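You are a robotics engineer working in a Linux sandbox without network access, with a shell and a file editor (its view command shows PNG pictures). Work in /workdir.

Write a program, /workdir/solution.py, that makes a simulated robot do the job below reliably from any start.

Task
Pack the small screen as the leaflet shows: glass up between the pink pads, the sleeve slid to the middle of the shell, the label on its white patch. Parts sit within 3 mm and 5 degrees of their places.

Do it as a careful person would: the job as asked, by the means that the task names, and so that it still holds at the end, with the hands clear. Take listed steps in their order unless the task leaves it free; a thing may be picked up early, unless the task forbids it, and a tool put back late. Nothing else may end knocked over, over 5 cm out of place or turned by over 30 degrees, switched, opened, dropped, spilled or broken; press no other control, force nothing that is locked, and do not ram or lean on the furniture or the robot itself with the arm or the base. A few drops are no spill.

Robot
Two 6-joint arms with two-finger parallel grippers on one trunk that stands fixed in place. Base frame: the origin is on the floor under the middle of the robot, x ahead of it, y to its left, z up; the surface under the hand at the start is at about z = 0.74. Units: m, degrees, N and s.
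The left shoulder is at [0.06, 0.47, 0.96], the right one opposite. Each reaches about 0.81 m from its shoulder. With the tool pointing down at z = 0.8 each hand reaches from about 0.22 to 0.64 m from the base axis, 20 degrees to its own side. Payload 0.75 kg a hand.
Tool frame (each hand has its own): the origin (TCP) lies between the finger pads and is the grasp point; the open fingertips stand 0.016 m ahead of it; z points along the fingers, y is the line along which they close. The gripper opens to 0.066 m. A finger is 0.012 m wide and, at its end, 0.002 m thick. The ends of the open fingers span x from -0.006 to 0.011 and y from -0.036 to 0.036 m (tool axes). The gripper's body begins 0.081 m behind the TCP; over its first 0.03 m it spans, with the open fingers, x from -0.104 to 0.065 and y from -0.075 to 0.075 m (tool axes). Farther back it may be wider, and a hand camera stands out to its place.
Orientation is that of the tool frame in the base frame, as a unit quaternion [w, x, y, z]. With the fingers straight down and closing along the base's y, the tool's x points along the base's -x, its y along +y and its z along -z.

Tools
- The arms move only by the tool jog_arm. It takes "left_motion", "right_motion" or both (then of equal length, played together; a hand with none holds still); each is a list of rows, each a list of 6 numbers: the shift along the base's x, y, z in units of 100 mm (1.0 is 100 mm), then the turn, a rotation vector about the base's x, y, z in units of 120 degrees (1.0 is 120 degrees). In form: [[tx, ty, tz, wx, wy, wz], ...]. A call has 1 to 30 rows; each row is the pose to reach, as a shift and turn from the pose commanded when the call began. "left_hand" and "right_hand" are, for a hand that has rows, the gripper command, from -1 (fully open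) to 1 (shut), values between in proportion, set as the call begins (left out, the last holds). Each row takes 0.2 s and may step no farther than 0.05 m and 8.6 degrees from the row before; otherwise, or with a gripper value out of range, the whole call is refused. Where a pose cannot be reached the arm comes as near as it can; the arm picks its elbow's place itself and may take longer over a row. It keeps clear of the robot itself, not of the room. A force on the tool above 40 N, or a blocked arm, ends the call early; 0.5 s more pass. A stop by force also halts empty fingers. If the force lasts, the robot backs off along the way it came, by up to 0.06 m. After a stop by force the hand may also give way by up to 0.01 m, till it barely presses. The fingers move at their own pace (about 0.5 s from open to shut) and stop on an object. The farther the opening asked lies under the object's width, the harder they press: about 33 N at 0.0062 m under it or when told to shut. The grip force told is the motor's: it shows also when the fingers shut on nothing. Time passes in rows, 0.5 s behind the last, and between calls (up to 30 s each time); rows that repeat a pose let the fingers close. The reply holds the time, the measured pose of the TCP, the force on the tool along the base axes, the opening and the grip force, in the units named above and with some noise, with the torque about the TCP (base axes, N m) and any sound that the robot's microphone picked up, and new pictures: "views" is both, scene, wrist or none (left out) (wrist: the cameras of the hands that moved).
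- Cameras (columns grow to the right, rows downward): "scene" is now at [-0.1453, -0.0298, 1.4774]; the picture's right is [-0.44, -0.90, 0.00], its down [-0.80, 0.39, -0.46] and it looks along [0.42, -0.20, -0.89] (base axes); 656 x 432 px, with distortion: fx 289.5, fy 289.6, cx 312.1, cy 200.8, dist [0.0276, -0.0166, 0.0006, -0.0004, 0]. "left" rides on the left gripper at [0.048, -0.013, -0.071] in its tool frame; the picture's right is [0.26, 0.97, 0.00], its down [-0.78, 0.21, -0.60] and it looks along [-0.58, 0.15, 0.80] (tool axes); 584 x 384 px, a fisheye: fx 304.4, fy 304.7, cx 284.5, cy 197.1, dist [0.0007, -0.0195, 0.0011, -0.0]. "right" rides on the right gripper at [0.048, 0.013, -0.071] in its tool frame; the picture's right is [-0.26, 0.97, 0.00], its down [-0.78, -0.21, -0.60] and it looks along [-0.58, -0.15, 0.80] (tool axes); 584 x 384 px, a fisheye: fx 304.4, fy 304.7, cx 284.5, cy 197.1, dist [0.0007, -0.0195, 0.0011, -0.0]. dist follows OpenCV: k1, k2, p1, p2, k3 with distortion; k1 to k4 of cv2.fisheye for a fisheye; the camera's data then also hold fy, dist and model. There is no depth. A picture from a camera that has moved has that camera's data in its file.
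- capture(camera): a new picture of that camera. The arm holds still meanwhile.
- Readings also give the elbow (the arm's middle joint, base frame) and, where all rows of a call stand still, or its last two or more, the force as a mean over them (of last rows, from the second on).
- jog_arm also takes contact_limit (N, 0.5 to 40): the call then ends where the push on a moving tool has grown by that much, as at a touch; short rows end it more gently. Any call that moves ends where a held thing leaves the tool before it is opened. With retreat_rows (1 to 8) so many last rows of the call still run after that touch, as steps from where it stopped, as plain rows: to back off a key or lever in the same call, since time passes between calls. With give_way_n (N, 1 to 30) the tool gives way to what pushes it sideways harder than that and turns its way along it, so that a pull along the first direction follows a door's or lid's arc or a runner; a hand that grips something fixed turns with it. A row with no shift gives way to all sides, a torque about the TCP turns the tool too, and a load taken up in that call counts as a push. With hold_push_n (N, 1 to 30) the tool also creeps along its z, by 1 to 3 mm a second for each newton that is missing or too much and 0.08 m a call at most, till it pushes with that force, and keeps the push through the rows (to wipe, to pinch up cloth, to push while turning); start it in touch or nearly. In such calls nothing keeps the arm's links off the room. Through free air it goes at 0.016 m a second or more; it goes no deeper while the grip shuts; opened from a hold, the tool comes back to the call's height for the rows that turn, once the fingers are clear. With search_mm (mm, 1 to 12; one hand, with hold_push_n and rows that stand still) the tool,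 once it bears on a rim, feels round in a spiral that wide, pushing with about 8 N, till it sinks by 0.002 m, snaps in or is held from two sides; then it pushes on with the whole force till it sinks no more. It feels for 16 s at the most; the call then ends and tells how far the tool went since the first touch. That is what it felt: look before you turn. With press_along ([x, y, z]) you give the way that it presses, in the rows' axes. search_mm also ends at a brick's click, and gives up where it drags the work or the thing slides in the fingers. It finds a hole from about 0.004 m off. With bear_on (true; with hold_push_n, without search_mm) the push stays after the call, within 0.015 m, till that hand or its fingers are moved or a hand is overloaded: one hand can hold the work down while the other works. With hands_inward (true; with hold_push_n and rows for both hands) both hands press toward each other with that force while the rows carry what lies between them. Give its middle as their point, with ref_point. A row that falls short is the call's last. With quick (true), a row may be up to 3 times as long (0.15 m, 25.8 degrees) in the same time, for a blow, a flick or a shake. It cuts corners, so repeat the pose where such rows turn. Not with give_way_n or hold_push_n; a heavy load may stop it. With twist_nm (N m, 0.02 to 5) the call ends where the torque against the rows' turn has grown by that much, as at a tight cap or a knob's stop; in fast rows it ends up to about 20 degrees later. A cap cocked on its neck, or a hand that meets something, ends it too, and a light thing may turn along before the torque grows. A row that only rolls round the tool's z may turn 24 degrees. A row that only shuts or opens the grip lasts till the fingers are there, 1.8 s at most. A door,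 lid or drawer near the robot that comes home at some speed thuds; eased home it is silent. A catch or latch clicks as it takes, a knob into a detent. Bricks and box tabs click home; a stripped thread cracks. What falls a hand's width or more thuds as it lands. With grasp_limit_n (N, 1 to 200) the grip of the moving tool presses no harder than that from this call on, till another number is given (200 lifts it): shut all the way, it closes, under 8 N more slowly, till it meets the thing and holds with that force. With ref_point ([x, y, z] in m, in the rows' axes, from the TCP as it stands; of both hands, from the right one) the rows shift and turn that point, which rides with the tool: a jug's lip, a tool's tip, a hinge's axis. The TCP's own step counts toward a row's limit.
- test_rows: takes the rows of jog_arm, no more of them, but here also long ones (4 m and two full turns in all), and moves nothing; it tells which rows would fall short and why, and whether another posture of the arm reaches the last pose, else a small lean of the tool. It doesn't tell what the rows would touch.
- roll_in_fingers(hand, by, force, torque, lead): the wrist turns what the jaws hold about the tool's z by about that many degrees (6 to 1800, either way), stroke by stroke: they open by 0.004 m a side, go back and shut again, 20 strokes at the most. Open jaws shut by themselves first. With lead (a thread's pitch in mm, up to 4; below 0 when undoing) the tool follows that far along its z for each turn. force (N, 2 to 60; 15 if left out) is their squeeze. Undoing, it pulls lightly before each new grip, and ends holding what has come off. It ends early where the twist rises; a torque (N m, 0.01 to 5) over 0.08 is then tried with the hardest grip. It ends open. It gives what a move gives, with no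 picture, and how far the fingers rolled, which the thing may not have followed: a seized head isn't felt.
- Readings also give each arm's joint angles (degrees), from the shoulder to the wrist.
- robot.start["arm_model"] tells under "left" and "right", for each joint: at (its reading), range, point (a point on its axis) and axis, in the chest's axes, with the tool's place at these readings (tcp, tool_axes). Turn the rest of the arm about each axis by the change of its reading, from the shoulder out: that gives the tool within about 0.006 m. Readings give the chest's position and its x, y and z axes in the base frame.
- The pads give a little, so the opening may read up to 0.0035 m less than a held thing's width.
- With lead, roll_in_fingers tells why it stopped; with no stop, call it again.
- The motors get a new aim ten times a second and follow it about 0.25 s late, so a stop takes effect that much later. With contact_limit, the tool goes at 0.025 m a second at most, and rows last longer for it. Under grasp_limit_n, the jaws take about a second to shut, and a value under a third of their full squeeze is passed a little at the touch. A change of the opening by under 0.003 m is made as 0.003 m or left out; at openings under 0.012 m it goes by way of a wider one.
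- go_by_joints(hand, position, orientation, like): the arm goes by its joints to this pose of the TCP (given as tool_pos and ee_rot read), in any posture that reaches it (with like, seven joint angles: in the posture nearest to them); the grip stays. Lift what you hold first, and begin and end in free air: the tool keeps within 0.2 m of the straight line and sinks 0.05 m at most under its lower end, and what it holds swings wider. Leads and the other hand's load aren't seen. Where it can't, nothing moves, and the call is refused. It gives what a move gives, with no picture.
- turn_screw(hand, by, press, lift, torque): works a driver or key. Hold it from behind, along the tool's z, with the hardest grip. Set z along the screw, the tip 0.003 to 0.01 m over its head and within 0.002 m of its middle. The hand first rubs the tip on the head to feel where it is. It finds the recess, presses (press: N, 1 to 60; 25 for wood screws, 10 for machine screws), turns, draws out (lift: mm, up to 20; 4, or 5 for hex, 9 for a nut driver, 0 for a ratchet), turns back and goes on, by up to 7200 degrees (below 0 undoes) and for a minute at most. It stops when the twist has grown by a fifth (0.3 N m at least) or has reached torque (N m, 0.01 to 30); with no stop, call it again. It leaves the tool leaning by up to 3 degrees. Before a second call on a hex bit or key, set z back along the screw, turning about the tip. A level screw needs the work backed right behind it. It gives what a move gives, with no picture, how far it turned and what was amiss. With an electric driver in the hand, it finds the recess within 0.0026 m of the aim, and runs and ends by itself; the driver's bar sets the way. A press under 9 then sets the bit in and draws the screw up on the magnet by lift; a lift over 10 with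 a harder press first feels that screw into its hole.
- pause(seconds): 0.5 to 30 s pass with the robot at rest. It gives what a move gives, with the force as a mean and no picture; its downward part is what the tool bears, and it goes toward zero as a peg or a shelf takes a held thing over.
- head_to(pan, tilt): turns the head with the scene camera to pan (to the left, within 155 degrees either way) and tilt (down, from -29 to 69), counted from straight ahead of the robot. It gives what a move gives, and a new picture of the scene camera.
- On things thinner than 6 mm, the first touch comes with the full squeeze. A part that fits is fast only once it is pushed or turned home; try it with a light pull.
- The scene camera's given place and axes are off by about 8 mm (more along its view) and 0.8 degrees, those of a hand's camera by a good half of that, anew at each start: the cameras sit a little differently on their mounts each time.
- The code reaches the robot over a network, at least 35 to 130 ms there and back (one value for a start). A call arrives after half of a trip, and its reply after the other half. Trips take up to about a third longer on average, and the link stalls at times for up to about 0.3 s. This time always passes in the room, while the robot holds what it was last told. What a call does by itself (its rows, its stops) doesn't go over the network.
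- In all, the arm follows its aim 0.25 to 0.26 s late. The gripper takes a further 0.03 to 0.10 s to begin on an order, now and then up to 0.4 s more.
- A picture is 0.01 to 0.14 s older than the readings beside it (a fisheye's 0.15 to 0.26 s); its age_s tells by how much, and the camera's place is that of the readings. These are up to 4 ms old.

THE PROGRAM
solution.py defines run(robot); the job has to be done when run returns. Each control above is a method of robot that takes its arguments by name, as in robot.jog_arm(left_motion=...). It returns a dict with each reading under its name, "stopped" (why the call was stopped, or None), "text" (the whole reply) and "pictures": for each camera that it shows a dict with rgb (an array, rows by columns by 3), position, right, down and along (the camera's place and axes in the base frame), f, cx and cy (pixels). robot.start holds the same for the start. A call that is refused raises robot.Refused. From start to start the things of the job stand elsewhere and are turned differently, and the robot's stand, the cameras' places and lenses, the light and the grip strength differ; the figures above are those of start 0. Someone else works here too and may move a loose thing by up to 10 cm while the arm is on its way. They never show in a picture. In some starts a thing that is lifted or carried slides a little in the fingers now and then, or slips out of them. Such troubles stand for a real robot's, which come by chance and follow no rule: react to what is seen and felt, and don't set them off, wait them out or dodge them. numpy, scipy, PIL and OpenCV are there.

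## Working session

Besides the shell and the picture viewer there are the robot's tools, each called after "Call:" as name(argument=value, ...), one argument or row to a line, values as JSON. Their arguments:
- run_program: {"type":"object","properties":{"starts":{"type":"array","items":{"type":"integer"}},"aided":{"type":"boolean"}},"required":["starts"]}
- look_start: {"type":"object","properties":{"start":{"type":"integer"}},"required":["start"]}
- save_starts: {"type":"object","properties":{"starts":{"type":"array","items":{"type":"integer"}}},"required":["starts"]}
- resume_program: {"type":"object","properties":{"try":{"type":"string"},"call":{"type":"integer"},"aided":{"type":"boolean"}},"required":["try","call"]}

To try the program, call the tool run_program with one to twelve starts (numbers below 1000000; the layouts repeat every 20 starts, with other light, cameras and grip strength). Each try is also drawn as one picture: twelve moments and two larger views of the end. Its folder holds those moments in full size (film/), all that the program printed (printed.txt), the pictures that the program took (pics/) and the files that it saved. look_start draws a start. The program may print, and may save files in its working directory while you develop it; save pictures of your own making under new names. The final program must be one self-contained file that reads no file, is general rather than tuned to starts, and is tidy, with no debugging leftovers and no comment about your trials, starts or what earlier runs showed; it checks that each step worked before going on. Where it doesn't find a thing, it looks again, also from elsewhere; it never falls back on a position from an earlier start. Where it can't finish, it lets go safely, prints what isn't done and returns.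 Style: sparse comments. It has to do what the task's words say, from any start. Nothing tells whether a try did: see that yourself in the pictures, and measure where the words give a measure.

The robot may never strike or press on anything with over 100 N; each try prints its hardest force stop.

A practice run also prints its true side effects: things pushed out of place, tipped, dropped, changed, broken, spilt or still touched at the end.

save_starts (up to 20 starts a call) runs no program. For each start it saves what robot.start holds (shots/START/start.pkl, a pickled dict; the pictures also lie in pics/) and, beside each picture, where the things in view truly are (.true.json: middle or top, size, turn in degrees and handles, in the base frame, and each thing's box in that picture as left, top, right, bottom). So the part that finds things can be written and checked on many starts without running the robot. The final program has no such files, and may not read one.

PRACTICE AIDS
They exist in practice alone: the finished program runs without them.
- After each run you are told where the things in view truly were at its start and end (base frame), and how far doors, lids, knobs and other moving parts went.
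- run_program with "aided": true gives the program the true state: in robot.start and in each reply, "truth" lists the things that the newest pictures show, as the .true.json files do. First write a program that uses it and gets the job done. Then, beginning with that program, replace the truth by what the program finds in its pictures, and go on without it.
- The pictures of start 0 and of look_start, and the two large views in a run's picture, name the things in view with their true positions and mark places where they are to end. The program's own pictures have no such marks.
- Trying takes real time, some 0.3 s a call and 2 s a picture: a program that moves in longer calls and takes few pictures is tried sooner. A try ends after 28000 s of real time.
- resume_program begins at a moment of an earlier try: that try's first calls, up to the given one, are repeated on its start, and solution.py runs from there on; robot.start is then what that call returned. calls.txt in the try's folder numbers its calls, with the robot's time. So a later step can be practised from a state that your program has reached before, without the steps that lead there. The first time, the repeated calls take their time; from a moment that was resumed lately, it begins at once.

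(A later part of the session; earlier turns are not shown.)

```bash
cd /workdir; ls; ls src dev runs; cat src/p1_geometry.py
```

```text
dev
pics
runs
shots
solution.py
src
start0
tab.py
v
dev:
a1.py
base.py
c1.py
f1.py
f2.py
fingers.pkl
g1.py
k1.py
k2.py
k3.py
lib.py
mont.py
o1.pkl
o1.py
o2.pkl
o2.py
s1.py
t1.py
vis0.py
vis1.py

runs:
002_start1
003_start0
004_start0
004_start13
004_start2
005_start0

src:
p1_geometry.py
p2_vision.py
"""Packs the small screen: pad, screen and pad into the shell, the sleeve over it, the label on top.

Parts are located by fitting their outlines to the hand cameras' pictures. The same fits calibrate
the arms' joint offsets, and the fingers in view calibrate the cameras' mounts.
"""
import itertools

import cv2
import numpy as np
from scipy.spatial import ConvexHull
from scipy.spatial.transform import Rotation

MM = 0.001
DEG = np.pi / 180
TABLE_Z = 0.74
inv = np.linalg.inv
norm = np.linalg.norm


class Trouble(Exception):
    """A step that cannot go on as planned."""


# ---------------------------------------------------------------- geometry

def shift(x=0.0, y=0.0, z=0.0):
    T = np.eye(4)
    T[:3, 3] = x, y, z
    return T


def turn(axis, degrees):
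    c, s = np.cos(degrees * DEG), np.sin(degrees * DEG)
    i, j = {"x": (1, 2), "y": (2, 0), "z": (0, 1)}[axis]
    T = np.eye(4)
    T[i, i], T[i, j], T[j, i], T[j, j] = c, -s, s, c
    return T


def flat(x, y, yaw, z=TABLE_Z):
    return shift(x, y, z) @ turn("z", yaw)


def yaw_of(T):
    return np.arctan2(T[1, 0], T[0, 0]) / DEG


def tilt_of(T):
    return np.arccos(np.clip(T[2, 2], -1, 1)) / DEG


def wrap(angle, period=360):
    return (angle + period / 2) % period - period / 2


def from_twist(x):
    T = shift(*x[:3])
    T[:3, :3] = cv2.Rodrigues(np.array(x[3:], float))[0]
    return T


def to_twist(T):
    return np.r_[T[:3, 3], Rotation.from_matrix(T[:3, :3]).as_rotvec()]


def blend(A, B, f):
    return A @ from_twist(f * to_twist(inv(A) @ B))


def carry(T, points):
    return np.asarray(points) @ T[:3, :3].T + T[:3, 3]


def unit(v):
    return v / (norm(v, axis=-1, keepdims=True) + 1e-12)


def slopes(f, size, step=1e-6):
    """Value and Jacobian of f at zero."""
    value = f(np.zeros(size))
    return value, np.array([(f(step * d) - value) / step for d in np.eye(size)]).T


def box(x0, x1, y0, y1, z0, z1):
    return np.array(list(itertools.product((x0, x1), (y0, y1), (z0, z1))), float)


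def rounded(half_x, half_y, radius, z0, z1):
    cut = radius * 0.6
    return np.vstack([box(-half_x, half_x, cut - half_y, half_y - cut, z0, z1),
                      box(cut - half_x, half_x - cut, -half_y, half_y, z0, z1)])


class Body:
    """Convex pieces (corners in mm, each with a colour) and points along their edges."""

    def __init__(self, pieces, gap=3):
        self.planes, points, tangents = [], [], []
        self.colours = np.array([colour for _, colour in pieces] + [GROUND])
        self.corners = np.vstack([corners for corners, _ in pieces]) * MM
        for corners, _ in pieces:
            hull = ConvexHull(corners)
            planes = np.unique(hull.equations.round(6), axis=0)
            self.planes.append(planes * [1, 1, 1, MM])
            touch = np.abs(corners @ planes[:, :3].T + planes[:, 3]) < 0.01
            for i, j in itertools.combinations(hull.vertices, 2):
                edge = corners[j] - corners[i]
                if (touch[i] & touch[j]).sum() > 1 and norm(edge) > 4.5:
                    n = int(np.ceil(norm(edge) / gap))
                    points += [corners[i] + edge * (k + 0.5) / n for k in range(n)]
                    tangents += [unit(edge)] * n
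        self.points, self.tangents = np.array(points) * MM, np.array(tangents)

    def cast(self, T, rays):
        """Depth and colour where the rays of a camera meet the body, which it sees at T."""
        eye, rays = inv(T)[:3, 3], rays @ T[:3, :3]
        depths = []
        for planes in self.planes:
            rate = rays @ planes[:, :3].T + 1e-12
            t = -(planes[:, :3] @ eye + planes[:, 3]) / rate
            enter, leave = np.where(rate < 0, t, 0).max(1), np.where(rate > 0, t, FAR).min(1)
            depths.append(np.where(enter < leave, enter, FAR + 1))
        depths = np.array(depths + [np.full(len(rays), FAR)])
        return depths.min(0), self.colours[depths.argmin(0)]

    def distance(self, T, points):
        """A lower bound of the distance of the points from the body at T."""
        local = carry(inv(T), points)
        return np.min([(local @ p[:, :3].T + p[:, 3]).max(-1) for p in self.planes], axis=0)


# ---------------------------------------------------------------- the things, each with its origin under its middle

FAR = 9.0
GROUND, GREY, PINK, DARK, BLACK, NAVY, LINER, WHITE = range(8)
FLOOR, PAD_H, SCREEN_H, SHELL_H, SLEEVE_H, RIB_H, BLOCK_H = np.array([2, 4, 3.6, 14, 17.2, 14, 45.2]) * MM
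SHELL_HALF, SLEEVE_HALF, LABEL_HALF, LABEL_OUT = np.array([56.8, 48, 25, 27]) * MM


def shell_pieces():
    pieces = [(box(-17, 17, -24.4, 24.4, 0, 2), GREY)]
    nose = np.vstack([box(49.8, 52.7, -28.3, 28.3, 0, 14), box(56.8, 56.8, -25.6, 25.6, 2, 12)[:4]])
    for end in (1, -1):
        pieces += [(nose * [end, 1, 1], GREY), (box(17, 49.8, -25.2, 25.2, 0, 2) * [end, 1, 1], GREY)]
        pieces += [(box(17, 49.8, 25.2, 28.3, 0, 14) * [end, side, 1], GREY) for side in (1, -1)]
    return pieces


SHELL = Body(shell_pieces())
PAD = Body([(box(-49, 49, -24.5, 24.5, 1, 4), PINK)])
SCREEN = Body([(rounded(49, 24.5, 5, 0.5, 3.6), BLACK), (box(-38.5, 38.5, -23, 23, 3, 3.62), NAVY)])
SLEEVE = Body([(box(-48, 48, -29.8, 29.8, 0, 17.2), DARK), (box(-29, 29, -18, 18, 16, 17.22), WHITE)])
REST = Body([(box(-65, 65, -145, 145, 0, 4), DARK)]
            + [(box(x - 3.5, x + 3.5, -140, 140, 4, 14), DARK) for x in (-27, 27)], gap=5)
BLOCK_PIECES = [(np.vstack([rounded(35, 35, 4, 3, 42), box(-32, 32, -32, 32, 0, 45)]), DARK),
                (box(-32, 32, -32, 32, 44, 45.1), LINER)]
BLOCK = Body(BLOCK_PIECES + [(box(-52, -2, -13, 13, 45.05, 45.3), WHITE)])
LEAFLET = Body([(np.vstack([box(0, 200, -215, 215, 0, 1), box(135, 160, -215, 215, 268, 269)]), WHITE)], gap=50)
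TRUNK = Body([(box(-300, 165, -630, 630, 755, 835), DARK)]
             + [(box(-30, 135, y - 75, y + 75, 835, 915), DARK) for y in (-470, 470)], gap=500)

TIP = shift(3.5 * MM, 0, 15.7 * MM)
OPEN = 0.066


def hand_body(width, gap=12):
    """The gripper in its tool frame."""
    tip = np.vstack([box(-2, 9, 0, 2, 16, 16)[::2], box(-24, 24, 0, 22, -42, -42)[::2]])
    pieces = [piece + [0, width / MM / 2, 0] for piece in (tip, box(-25, 30, 0, 26, -78, -36))]
    pieces += [piece * [1, -1, 1] for piece in pieces]
    pieces += [box(-23, 23, -76, 76, -102, -76), box(-36, 28, -32, 32, -225, -100),
               box(-110, -36, -25, 25, -132, -93), box(22, 65, -27, 27, -90, -62)]
    return Body([(piece, DARK) for piece in pieces], gap)


def finger_shade(width):
    """What the fingers may hide from their own camera."""
    tip = np.vstack([box(-3, 10, -0.7, 3, 17, 17)[::2], box(-27, 28, 0, 30, -50, -50)[::2], [[20, 23, -30]]])
    pieces = [piece + [0, width / MM / 2, 0] for piece in (tip, box(-20, 30, 0, 42, -80, -32))]
    return Body([(piece * [1, side, 1], DARK) for piece in pieces for side in (1, -1)], gap=100)
```

```bash
cd /workdir; cat src/p2_vision.py; cat dev/lib.py dev/t1.py dev/base.py dev/mont.py
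```

```text
# ---------------------------------------------------------------- pictures

LIGHT, MAGENTA, RED, BLUE = np.array([[1 / 3, 1 / 3, 1 / 3], [0.5, -1, 0.5], [1, -1, 0], [-1, 0, 1]])
# For the colours inside and outside an edge: the channel that falls across it, and the least fall.
EDGES = {(GREY, GROUND): (MAGENTA, 2.5), (PINK, GROUND): (RED, 7), (DARK, GROUND): (-LIGHT, 6),
         (BLACK, GROUND): (-LIGHT, 3), (NAVY, BLACK): (BLUE, 2.5), (WHITE, DARK): (LIGHT, 12),
         (LINER, DARK): (LIGHT, 12), (WHITE, GROUND): (LIGHT, 8), (WHITE, LINER): (BLUE, 6)}


def ramp(x, low, high):
    return np.clip((x - low) / (high - low), 0, 1)


class View:
    """A picture, its lens, and its camera's pose in the base frame."""

    def __init__(self, picture):
        self.image = cv2.GaussianBlur(np.asarray(picture["rgb"], np.float32), (0, 0), 0.7)
        self.focal = np.array([picture["f"], picture.get("fy", picture["f"])])
        self.centre = np.array([picture["cx"], picture["cy"]])
        self.fisheye = picture.get("model") == "fisheye"
        self.angles = np.linspace(0, 1.5 if self.fisheye else 1.02, 1500)
        r = self.angles if self.fisheye else np.tan(self.angles)
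        terms = list(picture.get("dist", []))[:4 if self.fisheye else 2]
        self.radii = r * (1 + sum(k * r ** (2 * i + 2) for i, k in enumerate(terms)))
        u, _, vt = np.linalg.svd(np.c_[picture["right"], picture["down"], picture["along"]])
        self.pose = shift(*picture["position"])
        self.pose[:3, :3] = u @ vt
        self.blockers = []
        self._colours = None

    def pixels(self, points):
        off_axis = np.arctan2(norm(points[..., :2], axis=-1), points[..., 2])
        radius = np.interp(off_axis, self.angles, self.radii, right=FAR)
        return unit(points[..., :2]) * radius[..., None] * self.focal + self.centre

    def rays(self, pixels):
        plane = (pixels - self.centre) / self.focal
        off_axis = np.interp(norm(plane, axis=-1), self.radii, self.angles)[..., None]
        return np.concatenate([unit(plane) * np.sin(off_axis), np.cos(off_axis)], -1)

    def within(self, pixels, margin=4):
        height, width = self.image.shape[:2]
        inside = (pixels > margin).all(-1) & (pixels < [width - 1 - margin, height - 1 - margin]).all(-1)
        return inside & (norm(pixels - self.centre, axis=-1) < 285) if self.fisheye else inside

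    def sample(self, pixels, image=None):
        u, v = np.moveaxis(pixels.astype(np.float32), -1, 0)
        return cv2.remap(self.image if image is None else image, u, v, cv2.INTER_LINEAR,
                         borderMode=cv2.BORDER_REPLICATE)

    def sees(self, points):
        """Which points (camera frame) lie in the picture with no known body before them."""
        seen = self.within(self.pixels(points))
        for body, T in self.blockers:
            seen[seen] = body.cast(T, unit(points[seen]))[0] > norm(points[seen], axis=-1) - MM
        return seen

    def colour(self, name):
        """How well each pixel fits a colour, judged against the green of the table."""
        if self._colours is None:
            logs = np.log(self.image + 8)
            green, lit = -(logs @ MAGENTA), self.image[..., 1] > 45
            level = np.percentile(cv2.blur(green, (7, 7))[lit], 96) if lit.any() else 0.2
            table = lit & (cv2.blur(green, (7, 7)) > 0.65 * level)
            base = np.median(logs[table], 0) if table.any() else np.log([100, 125, 110])
            logs = logs - base
            light, red = logs @ LIGHT, logs @ RED
            grey = logs @ MAGENTA / max(-(base @ MAGENTA), 0.1)
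            yellow = -(logs @ BLUE)
            pink = ramp(red, 0.33, 0.48) * ramp(grey, 1.3, 1.9) * ramp(yellow, 0.9, 0.7) * ramp(light, -0.6, -0.4)
            dark = ramp(light, -0.25, -0.5) * ramp(grey, 0.2, 0.45)
            bright = ramp(light, 0.1, 0.3) * (1 - pink)
            self._colours = {
                "pink": pink, "dark": dark, "bright": bright,
                "black": ramp(light, -0.65, -1.0),
                "navy": ramp(-yellow, 0.08, 0.2) * ramp(light, -0.2, -0.5),
                "grey": ramp(grey, 0.4, 0.65) * ramp(light, -0.35, -0.1) * (1 - pink),
                "table": ramp(grey, 0.6, 0.35) * ramp(light, -0.9, -0.6) * ramp(yellow, 0.3, 0.2)}
            self._colours = {k: v.astype(np.float32) for k, v in self._colours.items()}
        return self._colours[name]

    def share(self, name, points):
        """The share of the visible points (camera frame) that show a colour, and how many are visible."""
        points = points[self.sees(points)]
        if not len(points):
            return 0.0, 0
        return float(self.sample(self.pixels(points)[None], self.colour(name)).mean()), len(points)


def find_edges(view, pixels, normals, channels, least, reach):
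    """Where the channels fall most steeply along the normals, within reach pixels."""
    steps = np.arange(-reach - 1, reach + 1.01, 0.5)
    across = pixels[:, None] + steps[:, None] * normals[:, None]
    along = (normals[:, ::-1] * [-1, 1])[:, None]
    profile = np.einsum("nsc,nc->ns", sum(view.sample(across + k * along) for k in (-1, 0, 1)) / 3, channels)
    fall = profile[:, :-2] - profile[:, 2:]
    peak = (fall[:, 1:-1] >= fall[:, 2:]) & (fall[:, 1:-1] > fall[:, :-2])
    k = (fall[:, 1:-1] * peak * np.exp(-0.5 * (steps[2:-2] / reach) ** 2)).argmax(1)
    rows = np.arange(len(k))
    before, at, after = fall[rows, k], fall[rows, k + 1], fall[rows, k + 2]
    offset = steps[k + 2] + 0.25 * (before - after) / np.minimum(before - 2 * at + after, -1e-6)
    found = peak[rows, k] & (at > least)
    return pixels + np.where(found, offset, 0)[:, None] * normals, found


def outline(view, body, T):
    """The body's visible colour edges: points, pixels, outward normals, channels and least falls."""
    seen = carry(T, body.points)
    pixels, depth = view.pixels(seen), norm(seen, axis=1)
    normals = unit(view.pixels(carry(T, body.points + 0.1 * MM * body.tangents)) - pixels)[:, ::-1] * [-1, 1]
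    keep = view.within(pixels) & (body.cast(T, unit(seen))[0] > depth - MM)
    points, pixels, normals, depth = body.points[keep], pixels[keep], normals[keep], depth[keep]
    far_a, a, b, far_b = (body.cast(T, view.rays(pixels + k * normals))[1] for k in (-1.5, -0.15, 0.15, 1.5))
    pairs = list(zip(np.maximum(a, b), np.minimum(a, b)))
    keep = (far_a == a) & (far_b == b) & np.array([pair in EDGES for pair in pairs], bool)
    for other, there in view.blockers:
        for k in (-3, 3):
            behind = other.cast(there, view.rays(pixels + k * normals))[0]
            keep &= behind > np.where(np.maximum(a, b) == GREY, FAR - 1, depth - MM)
    normals = np.where((a < b)[:, None], -normals, normals)
    rules = [EDGES[pair] for pair, kept in zip(pairs, keep) if kept]
    return (points[keep], pixels[keep], normals[keep],
            np.array([r[0] for r in rules]).reshape(-1, 3), np.array([r[1] for r in rules]))


def slide_search(view, body, T, reach, swing):
    """The pose near T, slid and turned in its own plane, whose outline has most edges under it."""
    points, _, normals, channels, least = outline(view, body, T)
    if len(points) < 12:
        return T
    pixel = norm(T[:3, 3]) / view.focal[0]
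    step = max(2.5 * pixel, reach / 16)
    grid = np.mgrid[-reach:reach + step / 2:step, -reach:reach + step / 2:step, 0:1].reshape(3, -1).T
    side = normals * max(2.5, step / pixel)
    best, best_score = T, -np.inf
    for yaw in np.arange(-swing, swing + 1, 3):
        pixels = view.pixels(carry(T, carry(turn("z", yaw), points) + grid[:, None]))
        fall = ((view.sample(pixels - side) - view.sample(pixels + side)) * channels).sum(-1) / least
        score = (np.clip(fall, -1, 3.5) * view.within(pixels)).sum(1)
        if score.max() > best_score:
            best, best_score = T @ shift(*grid[score.argmax()]) @ turn("z", yaw), score.max()
    return best


class Fit:
    """A body's pose in a camera's frame, fitted to the edges near a guess with the given covariance."""

    def __init__(self, view, body, guess, spread, reaches=(7, 5, 3, 2, 2)):
        self.T, self.quality, self.count, self.information = guess, 0.0, 0, np.zeros((6, 6))
        prior = inv(spread)
        for reach in reaches:
            points, pixels, normals, channels, least = outline(view, body, self.T)
            if len(points) < 12:
                self.quality, self.count = 0.0, 0
                return
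            edges, found = find_edges(view, pixels, normals, channels, least, reach)
            for _ in range(3):
                miss, J = slopes(lambda x: ((view.pixels(carry(self.T @ from_twist(x), points)) - edges)
                                            * normals).sum(1), 6)
                weight = found / ((0.25 * reach) ** 2 + miss ** 2)
                self.information = J.T @ (J * weight[:, None])
                pull = J.T @ (weight * miss)
                off = to_twist(inv(guess) @ self.T)
                self.T = self.T @ from_twist(-np.linalg.solve(self.information + prior, pull + prior @ off))
            self.pixels, self.hits = pixels, found & (np.abs(miss) < 1)
            self.quality, self.count = self.hits.mean(), len(points)
        # The step that the edges alone would still ask for, free of the prior's pull.
        self.rest = -np.linalg.solve(self.information + 0.01 * prior, pull)


def spread_of(x, y, z, tilt, yaw):
    return np.diag(np.array([x * MM, y * MM, z * MM, tilt * DEG, tilt * DEG, yaw * DEG]) ** 2)


# A look is a height and zones: colours, weight, outer and inner rectangle (x0, x1, y0, y1 in mm).
def centred(half_x, half_y):
    return -half_x, half_x, -half_y, half_y


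LOOKS = {
    "pad": (0.012, [(("pink",), 1, centred(46, 22), None), (("pink",), -0.8, centred(62, 38), centred(53, 29))]),
    "screen": (0.012, [(("black", "navy"), 1, centred(46, 22), None),
                       (("black", "navy"), -0.8, centred(60, 36), centred(53, 29)),
                       (("pink", "table"), -0.6, centred(46, 22), None)]),
    "shell": (0.008, [(("grey",), 1, centred(52, 23), None), (("table",), 0.7, centred(75, 47), centred(65, 37))]),
    "loaded": (0.010, [(("grey", "pink", "black", "navy"), 0.6, centred(52, 23), None),
                       (("grey",), 0.5, centred(56, 28), centred(50, 25)),
                       (("table",), 0.7, centred(75, 47), centred(65, 37))]),
    "sleeve": (SLEEVE_H, [(("bright",), 0.8, centred(26, 15), None), (("dark",), 1, centred(46, 28), centred(33, 21)),
                          (("table",), 0.4, centred(72, 54), centred(62, 44))]),
    "block": (BLOCK_H, [(("bright",), 1, centred(29, 29), None), (("bright",), 0.3, (-50, -36, -10, 10), None),
                        (("bright",), -0.8, centred(48, 48), centred(37, 37)),
                        (("dark",), 0.15, centred(48, 48), centred(35, 35))]),
    "rest": (0.008, [(("dark", "pink"), 1, centred(60, 140), None),
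                     (("table",), 0.6, centred(90, 170), centred(74, 154))]),
    "leaflet": (0.0, [(("grey",), 1, (8, 90, -200, 200), None), (("table",), 1, (-40, -10, -200, 200), None),
                      (("table",), 0.5, (0, 40, -290, 290), (-10, 50, -240, 240))]),
}


def candidates(view, look, area, count=1, yaws=range(0, 180, 6), cell=2.5 * MM):
    """The best places for a look in the picture, seen from above: (score, x, y, yaw)."""
    height, zones = LOOKS[look]
    half = int(max(np.hypot(*np.abs(z[2]).reshape(2, 2).max(1)) for z in zones) * MM / cell) + 1
    xs = np.arange(area[0] - half * cell, area[1] + half * cell, cell)
    ys = np.arange(area[2] - half * cell, area[3] + half * cell, cell)
    ground = np.stack(np.meshgrid(xs, ys, [TABLE_Z + height], indexing="ij"), -1)[:, :, 0]
    seen = carry(inv(view.pose), ground)
    pixels, known = view.pixels(seen), view.sees(seen) & (norm(seen, axis=-1) < (0.45 if view.fisheye else 2))
    maps = [(2 * view.sample(pixels, np.max([view.colour(c) for c in z[0]], 0)) - 1) * known for z in zones]
    kernel = np.stack(np.mgrid[-half:half + 1, -half:half + 1], -1) * cell / MM
    scores = []
    for yaw in yaws:
        x, y = np.moveaxis(kernel @ turn("z", yaw)[:2, :2], -1, 0)
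        total = 0
        for (_, weight, *rectangles), image in zip(zones, maps):
            outer, inner = (np.zeros(x.shape, bool) if r is None else (x > r[0]) & (x < r[1]) & (y > r[2]) & (y < r[3])
                            for r in rectangles)
            mask = (outer & ~inner).astype(np.float32)
            total = total + cv2.matchTemplate(image.astype(np.float32), mask, cv2.TM_CCORR) * weight / mask.sum()
        scores.append(total / sum(abs(z[1]) for z in zones))
    best, best_yaw = np.max(scores, 0), np.argmax(scores, 0)
    xs, ys, found = xs[half:-half], ys[half:-half], []
    for _ in range(count):
        i, j = np.unravel_index(best.argmax(), best.shape)
        found.append((float(best[i, j]), xs[i], ys[j], yaws[best_yaw[i, j]]))
        best[np.hypot(xs[:, None] - xs[i], ys - ys[j]) < 0.04] = -1
    return found


# Straight outline edges of a finger (mm, y from its gripping face): tip, far side, back.
FINGER_EDGES = (((6.2, 0, 16.03), (0.6, 0, 15.61), 6, 1), ((-2.83, 0.41, 11.38), (-21.85, 5.72, -40.96), 25, 1),
                ((9.12, 3.15, 12.97), (16.37, 19.0, -23.24), 25, -1))


def fit_mount(shots, nominal):
    """The camera's pose in the tool frame, from its views of the fingers: [(view, opening)]."""
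    points = np.vstack([np.linspace(a, b, n) for a, b, n, _ in FINGER_EDGES]) * MM
    tangents = np.vstack([[unit(np.subtract(b, a))] * n for a, b, n, _ in FINGER_EDGES]) * 0.1 * MM
    outward = np.concatenate([[side * sign] * n for side in (1, -1) for _, _, n, sign in FINGER_EDGES])

    def edges_of(view, width, mount, offset=0):
        one = points + offset + [0, width / 2, 0]
        return view.pixels(carry(inv(mount), np.vstack([one, one * [1, -1, 1]])))

    def normals_of(view, width, mount):
        ahead = edges_of(view, width, mount, tangents) - edges_of(view, width, mount)
        return unit(ahead)[:, ::-1] * [-1, 1] * outward[:, None]

    def contrast(mount):
        view, width = shots[0]
        pixels = edges_of(view, width, mount)[None]
        return np.minimum((view.sample(pixels + side) - view.sample(pixels - side)) @ LIGHT, 30).sum()

    side = 4 * normals_of(*shots[0], nominal)
    grid = np.mgrid[-10:11:2, -10:11:2, -18:19:3].reshape(3, -1).T * MM
    mount = max((nominal @ shift(*d) for d in grid), key=contrast)
    prior = inv(spread_of(3, 3, 6.5, 0.3, 0.3))
    for reach in (10, 6, 4, 2, 2):
        marks = []
        for view, width in shots:
            pixels, normals = edges_of(view, width, mount), normals_of(view, width, mount)
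            edges, found = find_edges(view, pixels, normals, np.tile(-LIGHT, (len(pixels), 1)), 8, reach)
            marks.append((edges, normals, found & view.within(pixels)))
        found = np.concatenate([m[2] for m in marks])
        for _ in range(3):
            miss, J = slopes(lambda x: np.concatenate([((edges_of(*shot, mount @ from_twist(x)) - m[0]) * m[1]).sum(1)
                                                       for shot, m in zip(shots, marks)]), 6)
            weight = found / ((0.2 * reach) ** 2 + miss ** 2)
            pull = J.T @ (weight * miss) + prior @ to_twist(inv(nominal) @ mount)
            mount = mount @ from_twist(-np.linalg.solve(J.T @ (J * weight[:, None]) + prior, pull))
    return mount, (found & (np.abs(miss) < 0.7)).mean()
import glob,pickle,json,sys,time
for _f in sorted(glob.glob('/workdir/src/p*.py')): exec(compile(open(_f).read(),_f,'exec'))
from mont import mont
np.set_printoptions(precision=2,suppress=True,linewidth=170)
def truth(st):
    T={}
    for c in ['scene','left','right']:
        for t in json.load(open(f'/workdir/shots/{st}/pics/000_{c}.true.json'))['things']: T[(t['name'],tuple(t['centre']))]=t
    return list(T.values())
def draw(v,f,scale=2,half=110):
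    im=cv2.resize(np.clip(v.image,0,255).astype(np.uint8)[...,::-1],None,fx=scale,fy=scale,interpolation=cv2.INTER_CUBIC)
    for u,ok in zip(f.pixels,f.hits):
        cv2.circle(im,tuple(((u+.5)*scale-.5).round().astype(int).tolist()),1,(0,255,0) if ok else (0,0,255),-1)
    c=(f.pixels.mean(0)*scale).astype(int); im=cv2.copyMakeBorder(im,600,600,600,600,0); h=int(half*scale)
    return im[c[1]+600-h:c[1]+600+h,c[0]+600-h:c[0]+600+h]
from lib import *
N={'pad':'foam pad','screen':'small phone screen','shell':'moulded screen shell','sleeve':'card sleeve','block':'label block','rest':'ribbed pad rest','leaflet':'sleeve leaflet'}
for st in range(20):
    s=pickle.load(open(f'../shots/{st}/start.pkl','rb')); v=View(s['pictures']['scene']); v.blockers=[(TRUNK,inv(v.pose))]; T=truth(st); line=f'{st:2d}'; t0=time.time()
    for k,n in N.items():
        c=candidates(v,k,(0.18,0.75,-0.62,0.62),3 if k=='pad' else 2,**({'yaws':range(-72,73,4),'cell':.005} if k=='leaflet' else {'yaws':range(-90,91,6)} if k=='block' else {}))
        if k=='leaflet':
            sc,x,y,yaw=c[0]; p=flat(x,y,yaw)@shift(0.097); v.blockers.append((LEAFLET,inv(v.pose)@flat(x,y,yaw))); c[0]=(sc,p[0,3],p[1,3],yaw)
        ts=[t for t in T if t['name']==n]
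        if not ts: line+=' | ?'; continue
        sc,x,y,yaw=c[1 if k=='pad' else 0]; t=min(ts,key=lambda t:np.hypot(t['centre'][0]-x,t['centre'][1]-y))
        line+=' | %s %.2f/%.2f %3.0f %3.0f'%(k[:3],sc,c[-1][0],1000*np.hypot(t['centre'][0]-x,t['centre'][1]-y),wrap(yaw-t['yaw']-(90 if k in('block','rest','leaflet') else 0),180))
    print(line,'%.1f'%(time.time()-t0))
import numpy as np, cv2, pickle
from scipy.spatial.transform import Rotation as Rot
np.set_printoptions(precision=4,suppress=True,linewidth=160)
def qR(q): return Rot.from_quat([q[1],q[2],q[3],q[0]]).as_matrix()
def Rz(a): return Rot.from_euler('z',a,degrees=True).as_matrix()
def Ry(a): return Rot.from_euler('y',a,degrees=True).as_matrix()
def Rx(a): return Rot.from_euler('x',a,degrees=True).as_matrix()
DOWN=np.diag([-1.,1,-1])
def down(yaw=0,pitch=0): return Rz(yaw)@Ry(-pitch)@DOWN
class B:
    def __init__(s,robot):
        s.r=robot; s.last=robot.start; s.log=[]
        s.cmd={h:[np.array(s.last[h+'_tool_pos']),qR(s.last[h+'_ee_rot'])] for h in('left','right')}
    def pose(s,h): return np.array(s.last[h+'_tool_pos']),qR(s.last[h+'_ee_rot'])
    def upd(s,r):
        l=dict(s.last); l.update(r); s.last=l; s.log.append(r); return r
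    def move(s,h,p=None,R=None,step=0.03,hold=1,grip=None,verbose=True,**kw):
        p0,R0=s.cmd[h]
        p=p0 if p is None else np.array(p,float); R=R0 if R is None else R
        d=p-p0; w=Rot.from_matrix(R@R0.T).as_rotvec(degrees=True)
        n=int(max(1,np.ceil(np.linalg.norm(d)/step),np.ceil(np.linalg.norm(w)/7)))
        if n+hold>30:
            s.move(h,p0+d/2,Rot.from_rotvec(w/2,degrees=True).as_matrix()@R0,step,0,grip)
            return s.move(h,p,R,step,hold,grip,**kw)
        rows=[list(map(float,np.r_[d*10,w/120]*min(1,(i+1)/n))) for i in range(n+hold)]
        a={h+'_motion':rows}
        if grip is not None: a[h+'_hand']=grip
        r=s.upd(s.r.jog_arm(**a,**kw))
        s.cmd[h]=[p,R]
        pm,Rm=s.pose(h)
        if verbose: print(h,'t',r['t'],'cmd',p,'err',(pm-p)*1000,'rot',Rot.from_matrix(Rm@R.T).as_rotvec(degrees=True).round(2),'F',r[h+'_ft_force'],'w',r[h+'_width'],r[h+'_grip_force'],r['stopped'])
        return r
    def cap(s,c):
        r=s.r.capture(camera=c); s.upd(r); return r
    def save(s,n='log.pkl'): pickle.dump(s.log,open(n,'wb'))
SG={'left':np.array([-1,1,1,-1,1,-1.]),'right':np.ones(6)}
def fk(h,q,all=False):
    a=np.array(q)*SG[h]
    p=np.array([0.06,0.47 if h=='left' else -0.47,0.96]);R=np.eye(3);P=[];A=[]
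    for ang,ax,off in zip(a,'zyyzyz',[(0,0,0),(0.0595,0,0.3),(0,0,0.2),(0,0,0.1),(0,0,0.1047),(0,0,0.095)]):
        P.append(p);A.append(R[:,2 if ax=='z' else 1])
        R=R@(Rz(ang) if ax=='z' else Ry(ang));p=p+R@off
    if all:
        A=np.array(A)*SG[h][:,None]
        return p,R,np.vstack([np.cross(A,p-np.array(P)).T,A.T])*np.pi/180,np.array(P),A
    return p,R
def ik(h,p,R,q):
    q=np.array(q,float)
    for i in range(60):
        p0,R0,J,_,_=fk(h,q,True)
        e=np.r_[p-p0,Rot.from_matrix(R@R0.T).as_rotvec()]
        if np.abs(e).max()<1e-7: break
        d=np.linalg.solve(J.T@J+1e-10*np.eye(6),J.T@e); q+=d/max(1,np.abs(d).max()/15)
    return q
def jq(r,h): return np.delete(np.array(r[h+'_joint angles']),2)
import sys,cv2,numpy as np,glob,os
def mont(files,out,cols=2,scale=1.0,rot=False,crop=None):
    ims=[]
    for f in files:
        im=cv2.imread(f) if isinstance(f,str) else f
        if crop: im=im[crop[1]:crop[3],crop[0]:crop[2]]
        if rot: im=im[::-1,::-1].copy()
        im=cv2.resize(im,None,fx=scale,fy=scale,interpolation=cv2.INTER_CUBIC if scale>1 else cv2.INTER_AREA)
        if isinstance(f,str): cv2.putText(im,os.path.basename(f)[:-4],(3,14),0,0.5,(0,255,255),1)
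        ims.append(im)
    H=max(i.shape[0] for i in ims);W=max(i.shape[1] for i in ims)
    ims=[cv2.copyMakeBorder(i,0,H-i.shape[0],0,W-i.shape[1],0) for i in ims]
    while len(ims)%cols: ims.append(np.zeros_like(ims[0]))
    cv2.imwrite(out,np.vstack([np.hstack(ims[r:r+cols]) for r in range(0,len(ims),cols)]))
```

```bash
cd /workdir; cat solution.py | head -80; ls v | head -80; ls runs/*
```

```text
import numpy as np, cv2, pickle
from scipy.spatial.transform import Rotation as Rot
np.set_printoptions(precision=4,suppress=True,linewidth=160)
def qR(q): return Rot.from_quat([q[1],q[2],q[3],q[0]]).as_matrix()
def Rz(a): return Rot.from_euler('z',a,degrees=True).as_matrix()
def Ry(a): return Rot.from_euler('y',a,degrees=True).as_matrix()
def Rx(a): return Rot.from_euler('x',a,degrees=True).as_matrix()
DOWN=np.diag([-1.,1,-1])
def down(yaw=0,pitch=0): return Rz(yaw)@Ry(-pitch)@DOWN
class B:
    def __init__(s,robot):
        s.r=robot; s.last=robot.start; s.log=[]
        s.cmd={h:[np.array(s.last[h+'_tool_pos']),qR(s.last[h+'_ee_rot'])] for h in('left','right')}
    def pose(s,h): return np.array(s.last[h+'_tool_pos']),qR(s.last[h+'_ee_rot'])
    def upd(s,r):
        l=dict(s.last); l.update(r); s.last=l; s.log.append(r); return r
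    def move(s,h,p=None,R=None,step=0.03,hold=1,grip=None,verbose=True,**kw):
        p0,R0=s.cmd[h]
        p=p0 if p is None else np.array(p,float); R=R0 if R is None else R
        d=p-p0; w=Rot.from_matrix(R@R0.T).as_rotvec(degrees=True)
        n=int(max(1,np.ceil(np.linalg.norm(d)/step),np.ceil(np.linalg.norm(w)/7)))
        if n+hold>30:
            s.move(h,p0+d/2,Rot.from_rotvec(w/2,degrees=True).as_matrix()@R0,step,0,grip)
            return s.move(h,p,R,step,hold,grip,**kw)
        rows=[list(map(float,np.r_[d*10,w/120]*min(1,(i+1)/n))) for i in range(n+hold)]
        a={h+'_motion':rows}
        if grip is not None: a[h+'_hand']=grip
        r=s.upd(s.r.jog_arm(**a,**kw))
        s.cmd[h]=[p,R]
        pm,Rm=s.pose(h)
        if verbose: print(h,'t',r['t'],'cmd',p,'err',(pm-p)*1000,'rot',Rot.from_matrix(Rm@R.T).as_rotvec(degrees=True).round(2),'F',r[h+'_ft_force'],'w',r[h+'_width'],r[h+'_grip_force'],r['stopped'])
        return r
    def cap(s,c):
        r=s.r.capture(camera=c); s.upd(r); return r
    def save(s,n='log.pkl'): pickle.dump(s.log,open(n,'wb'))
SG={'left':np.array([-1,1,1,-1,1,-1.]),'right':np.ones(6)}
def fk(h,q,all=False):
    a=np.array(q)*SG[h]
    p=np.array([0.06,0.47 if h=='left' else -0.47,0.96]);R=np.eye(3);P=[];A=[]
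    for ang,ax,off in zip(a,'zyyzyz',[(0,0,0),(0.0595,0,0.3),(0,0,0.2),(0,0,0.1),(0,0,0.1047),(0,0,0.095)]):
        P.append(p);A.append(R[:,2 if ax=='z' else 1])
        R=R@(Rz(ang) if ax=='z' else Ry(ang));p=p+R@off
    if all:
        A=np.array(A)*SG[h][:,None]
        return p,R,np.vstack([np.cross(A,p-np.array(P)).T,A.T])*np.pi/180,np.array(P),A
    return p,R
def ik(h,p,R,q):
    q=np.array(q,float)
    for i in range(60):
        p0,R0,J,_,_=fk(h,q,True)
        e=np.r_[p-p0,Rot.from_matrix(R@R0.T).as_rotvec()]
        if np.abs(e).max()<1e-7: break
        d=np.linalg.solve(J.T@J+1e-10*np.eye(6),J.T@e); q+=d/max(1,np.abs(d).max()/15)
    return q
def jq(r,h): return np.delete(np.array(r[h+'_joint angles']),2)
def run(robot):
    b=B(robot); D=[]
    def shot(h,tag):
        r=b.cap(h); D.append((tag,h,{k:v for k,v in b.last.items() if k not in('pictures','text')},r['pictures'][h]))
    def test(h,p,R):
        p0,R0=b.cmd[h]
        r=robot.test_rows(**{h+'_motion':[list(map(float,np.r_[(np.array(p)-p0)*10,Rot.from_matrix(R@R0.T).as_rotvec(degrees=True)/120]))]})
        print(p,{k:v for k,v in r.items() if k not in('truth','pictures','text')} if not D else '',r['text'][:330].replace('\n',' | '))
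    b.move('left',[0.33,0.2,0.93],down(-90,50),hold=2,verbose=False)
    b.move('right',[0.35,-0.1,0.86],down(0),hold=2,verbose=False)
    test('right',[0.3,-0.1,0.75],down(0))
    shot('left','side')
    for x in(0.28,0.26,0.24,0.22): test('right',[x,-0.1,0.757],down(0))
    for x in(0.30,0.28,0.26,0.24): test('right',[x,-0.1,0.757],down(90,35))
    b.move('right',[0.35,-0.1,0.86],down(90),hold=2,verbose=False); shot('left','back')
    b.move('right',[0.35,-0.1,0.86],down(90),grip=1,hold=3,verbose=False); shot('left','back')
    b.move('right',[0.35,-0.1,0.86],down(0),hold=2,verbose=False)
    b.move('right',[0.35,-0.1,0.86],down(-90),hold=2,verbose=False,grip=-1); shot('left','front')
    b.move('right',[0.35,-0.1,0.86],down(0),hold=2,verbose=False)
    b.move('right',[0.35,-0.15,0.85],down(90,35),hold=2,verbose=False)
    b.move('left',[0.35,0.1,0.85],down(-90,35),hold=2,verbose=False)
    for y in(-0.04,-0.02,0,0.02,0.04): test('right',[0.35,y,0.85],down(90,35))
    for y in(-0.04,-0.02,0,0.02,0.04): test('right',[0.35,y,0.85],down(90,20))
    b.move('left',[0.33,0.2,0.93],down(-90,50),hold=2,verbose=False)
    b.move('right',[0.33,-0.35,0.88],down(0),hold=2,verbose=False)
a.png
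b.png
scenes0.png
scenes1.png
runs/002_start1:
pics

runs/003_start0:
calls.txt
film
film.png
log.pkl
pics
printed.txt
solution.py

runs/004_start0:
D.pkl
calls.txt
film
film.png
pics
printed.txt
solution.py

runs/004_start13:
D.pkl
calls.txt
film
film.png
pics
printed.txt
solution.py

runs/004_start2:
D.pkl
calls.txt
film
film.png
pics
printed.txt
solution.py

runs/005_start0:
D.pkl
calls.txt
film
film.png
pics
printed.txt
solution.py
```

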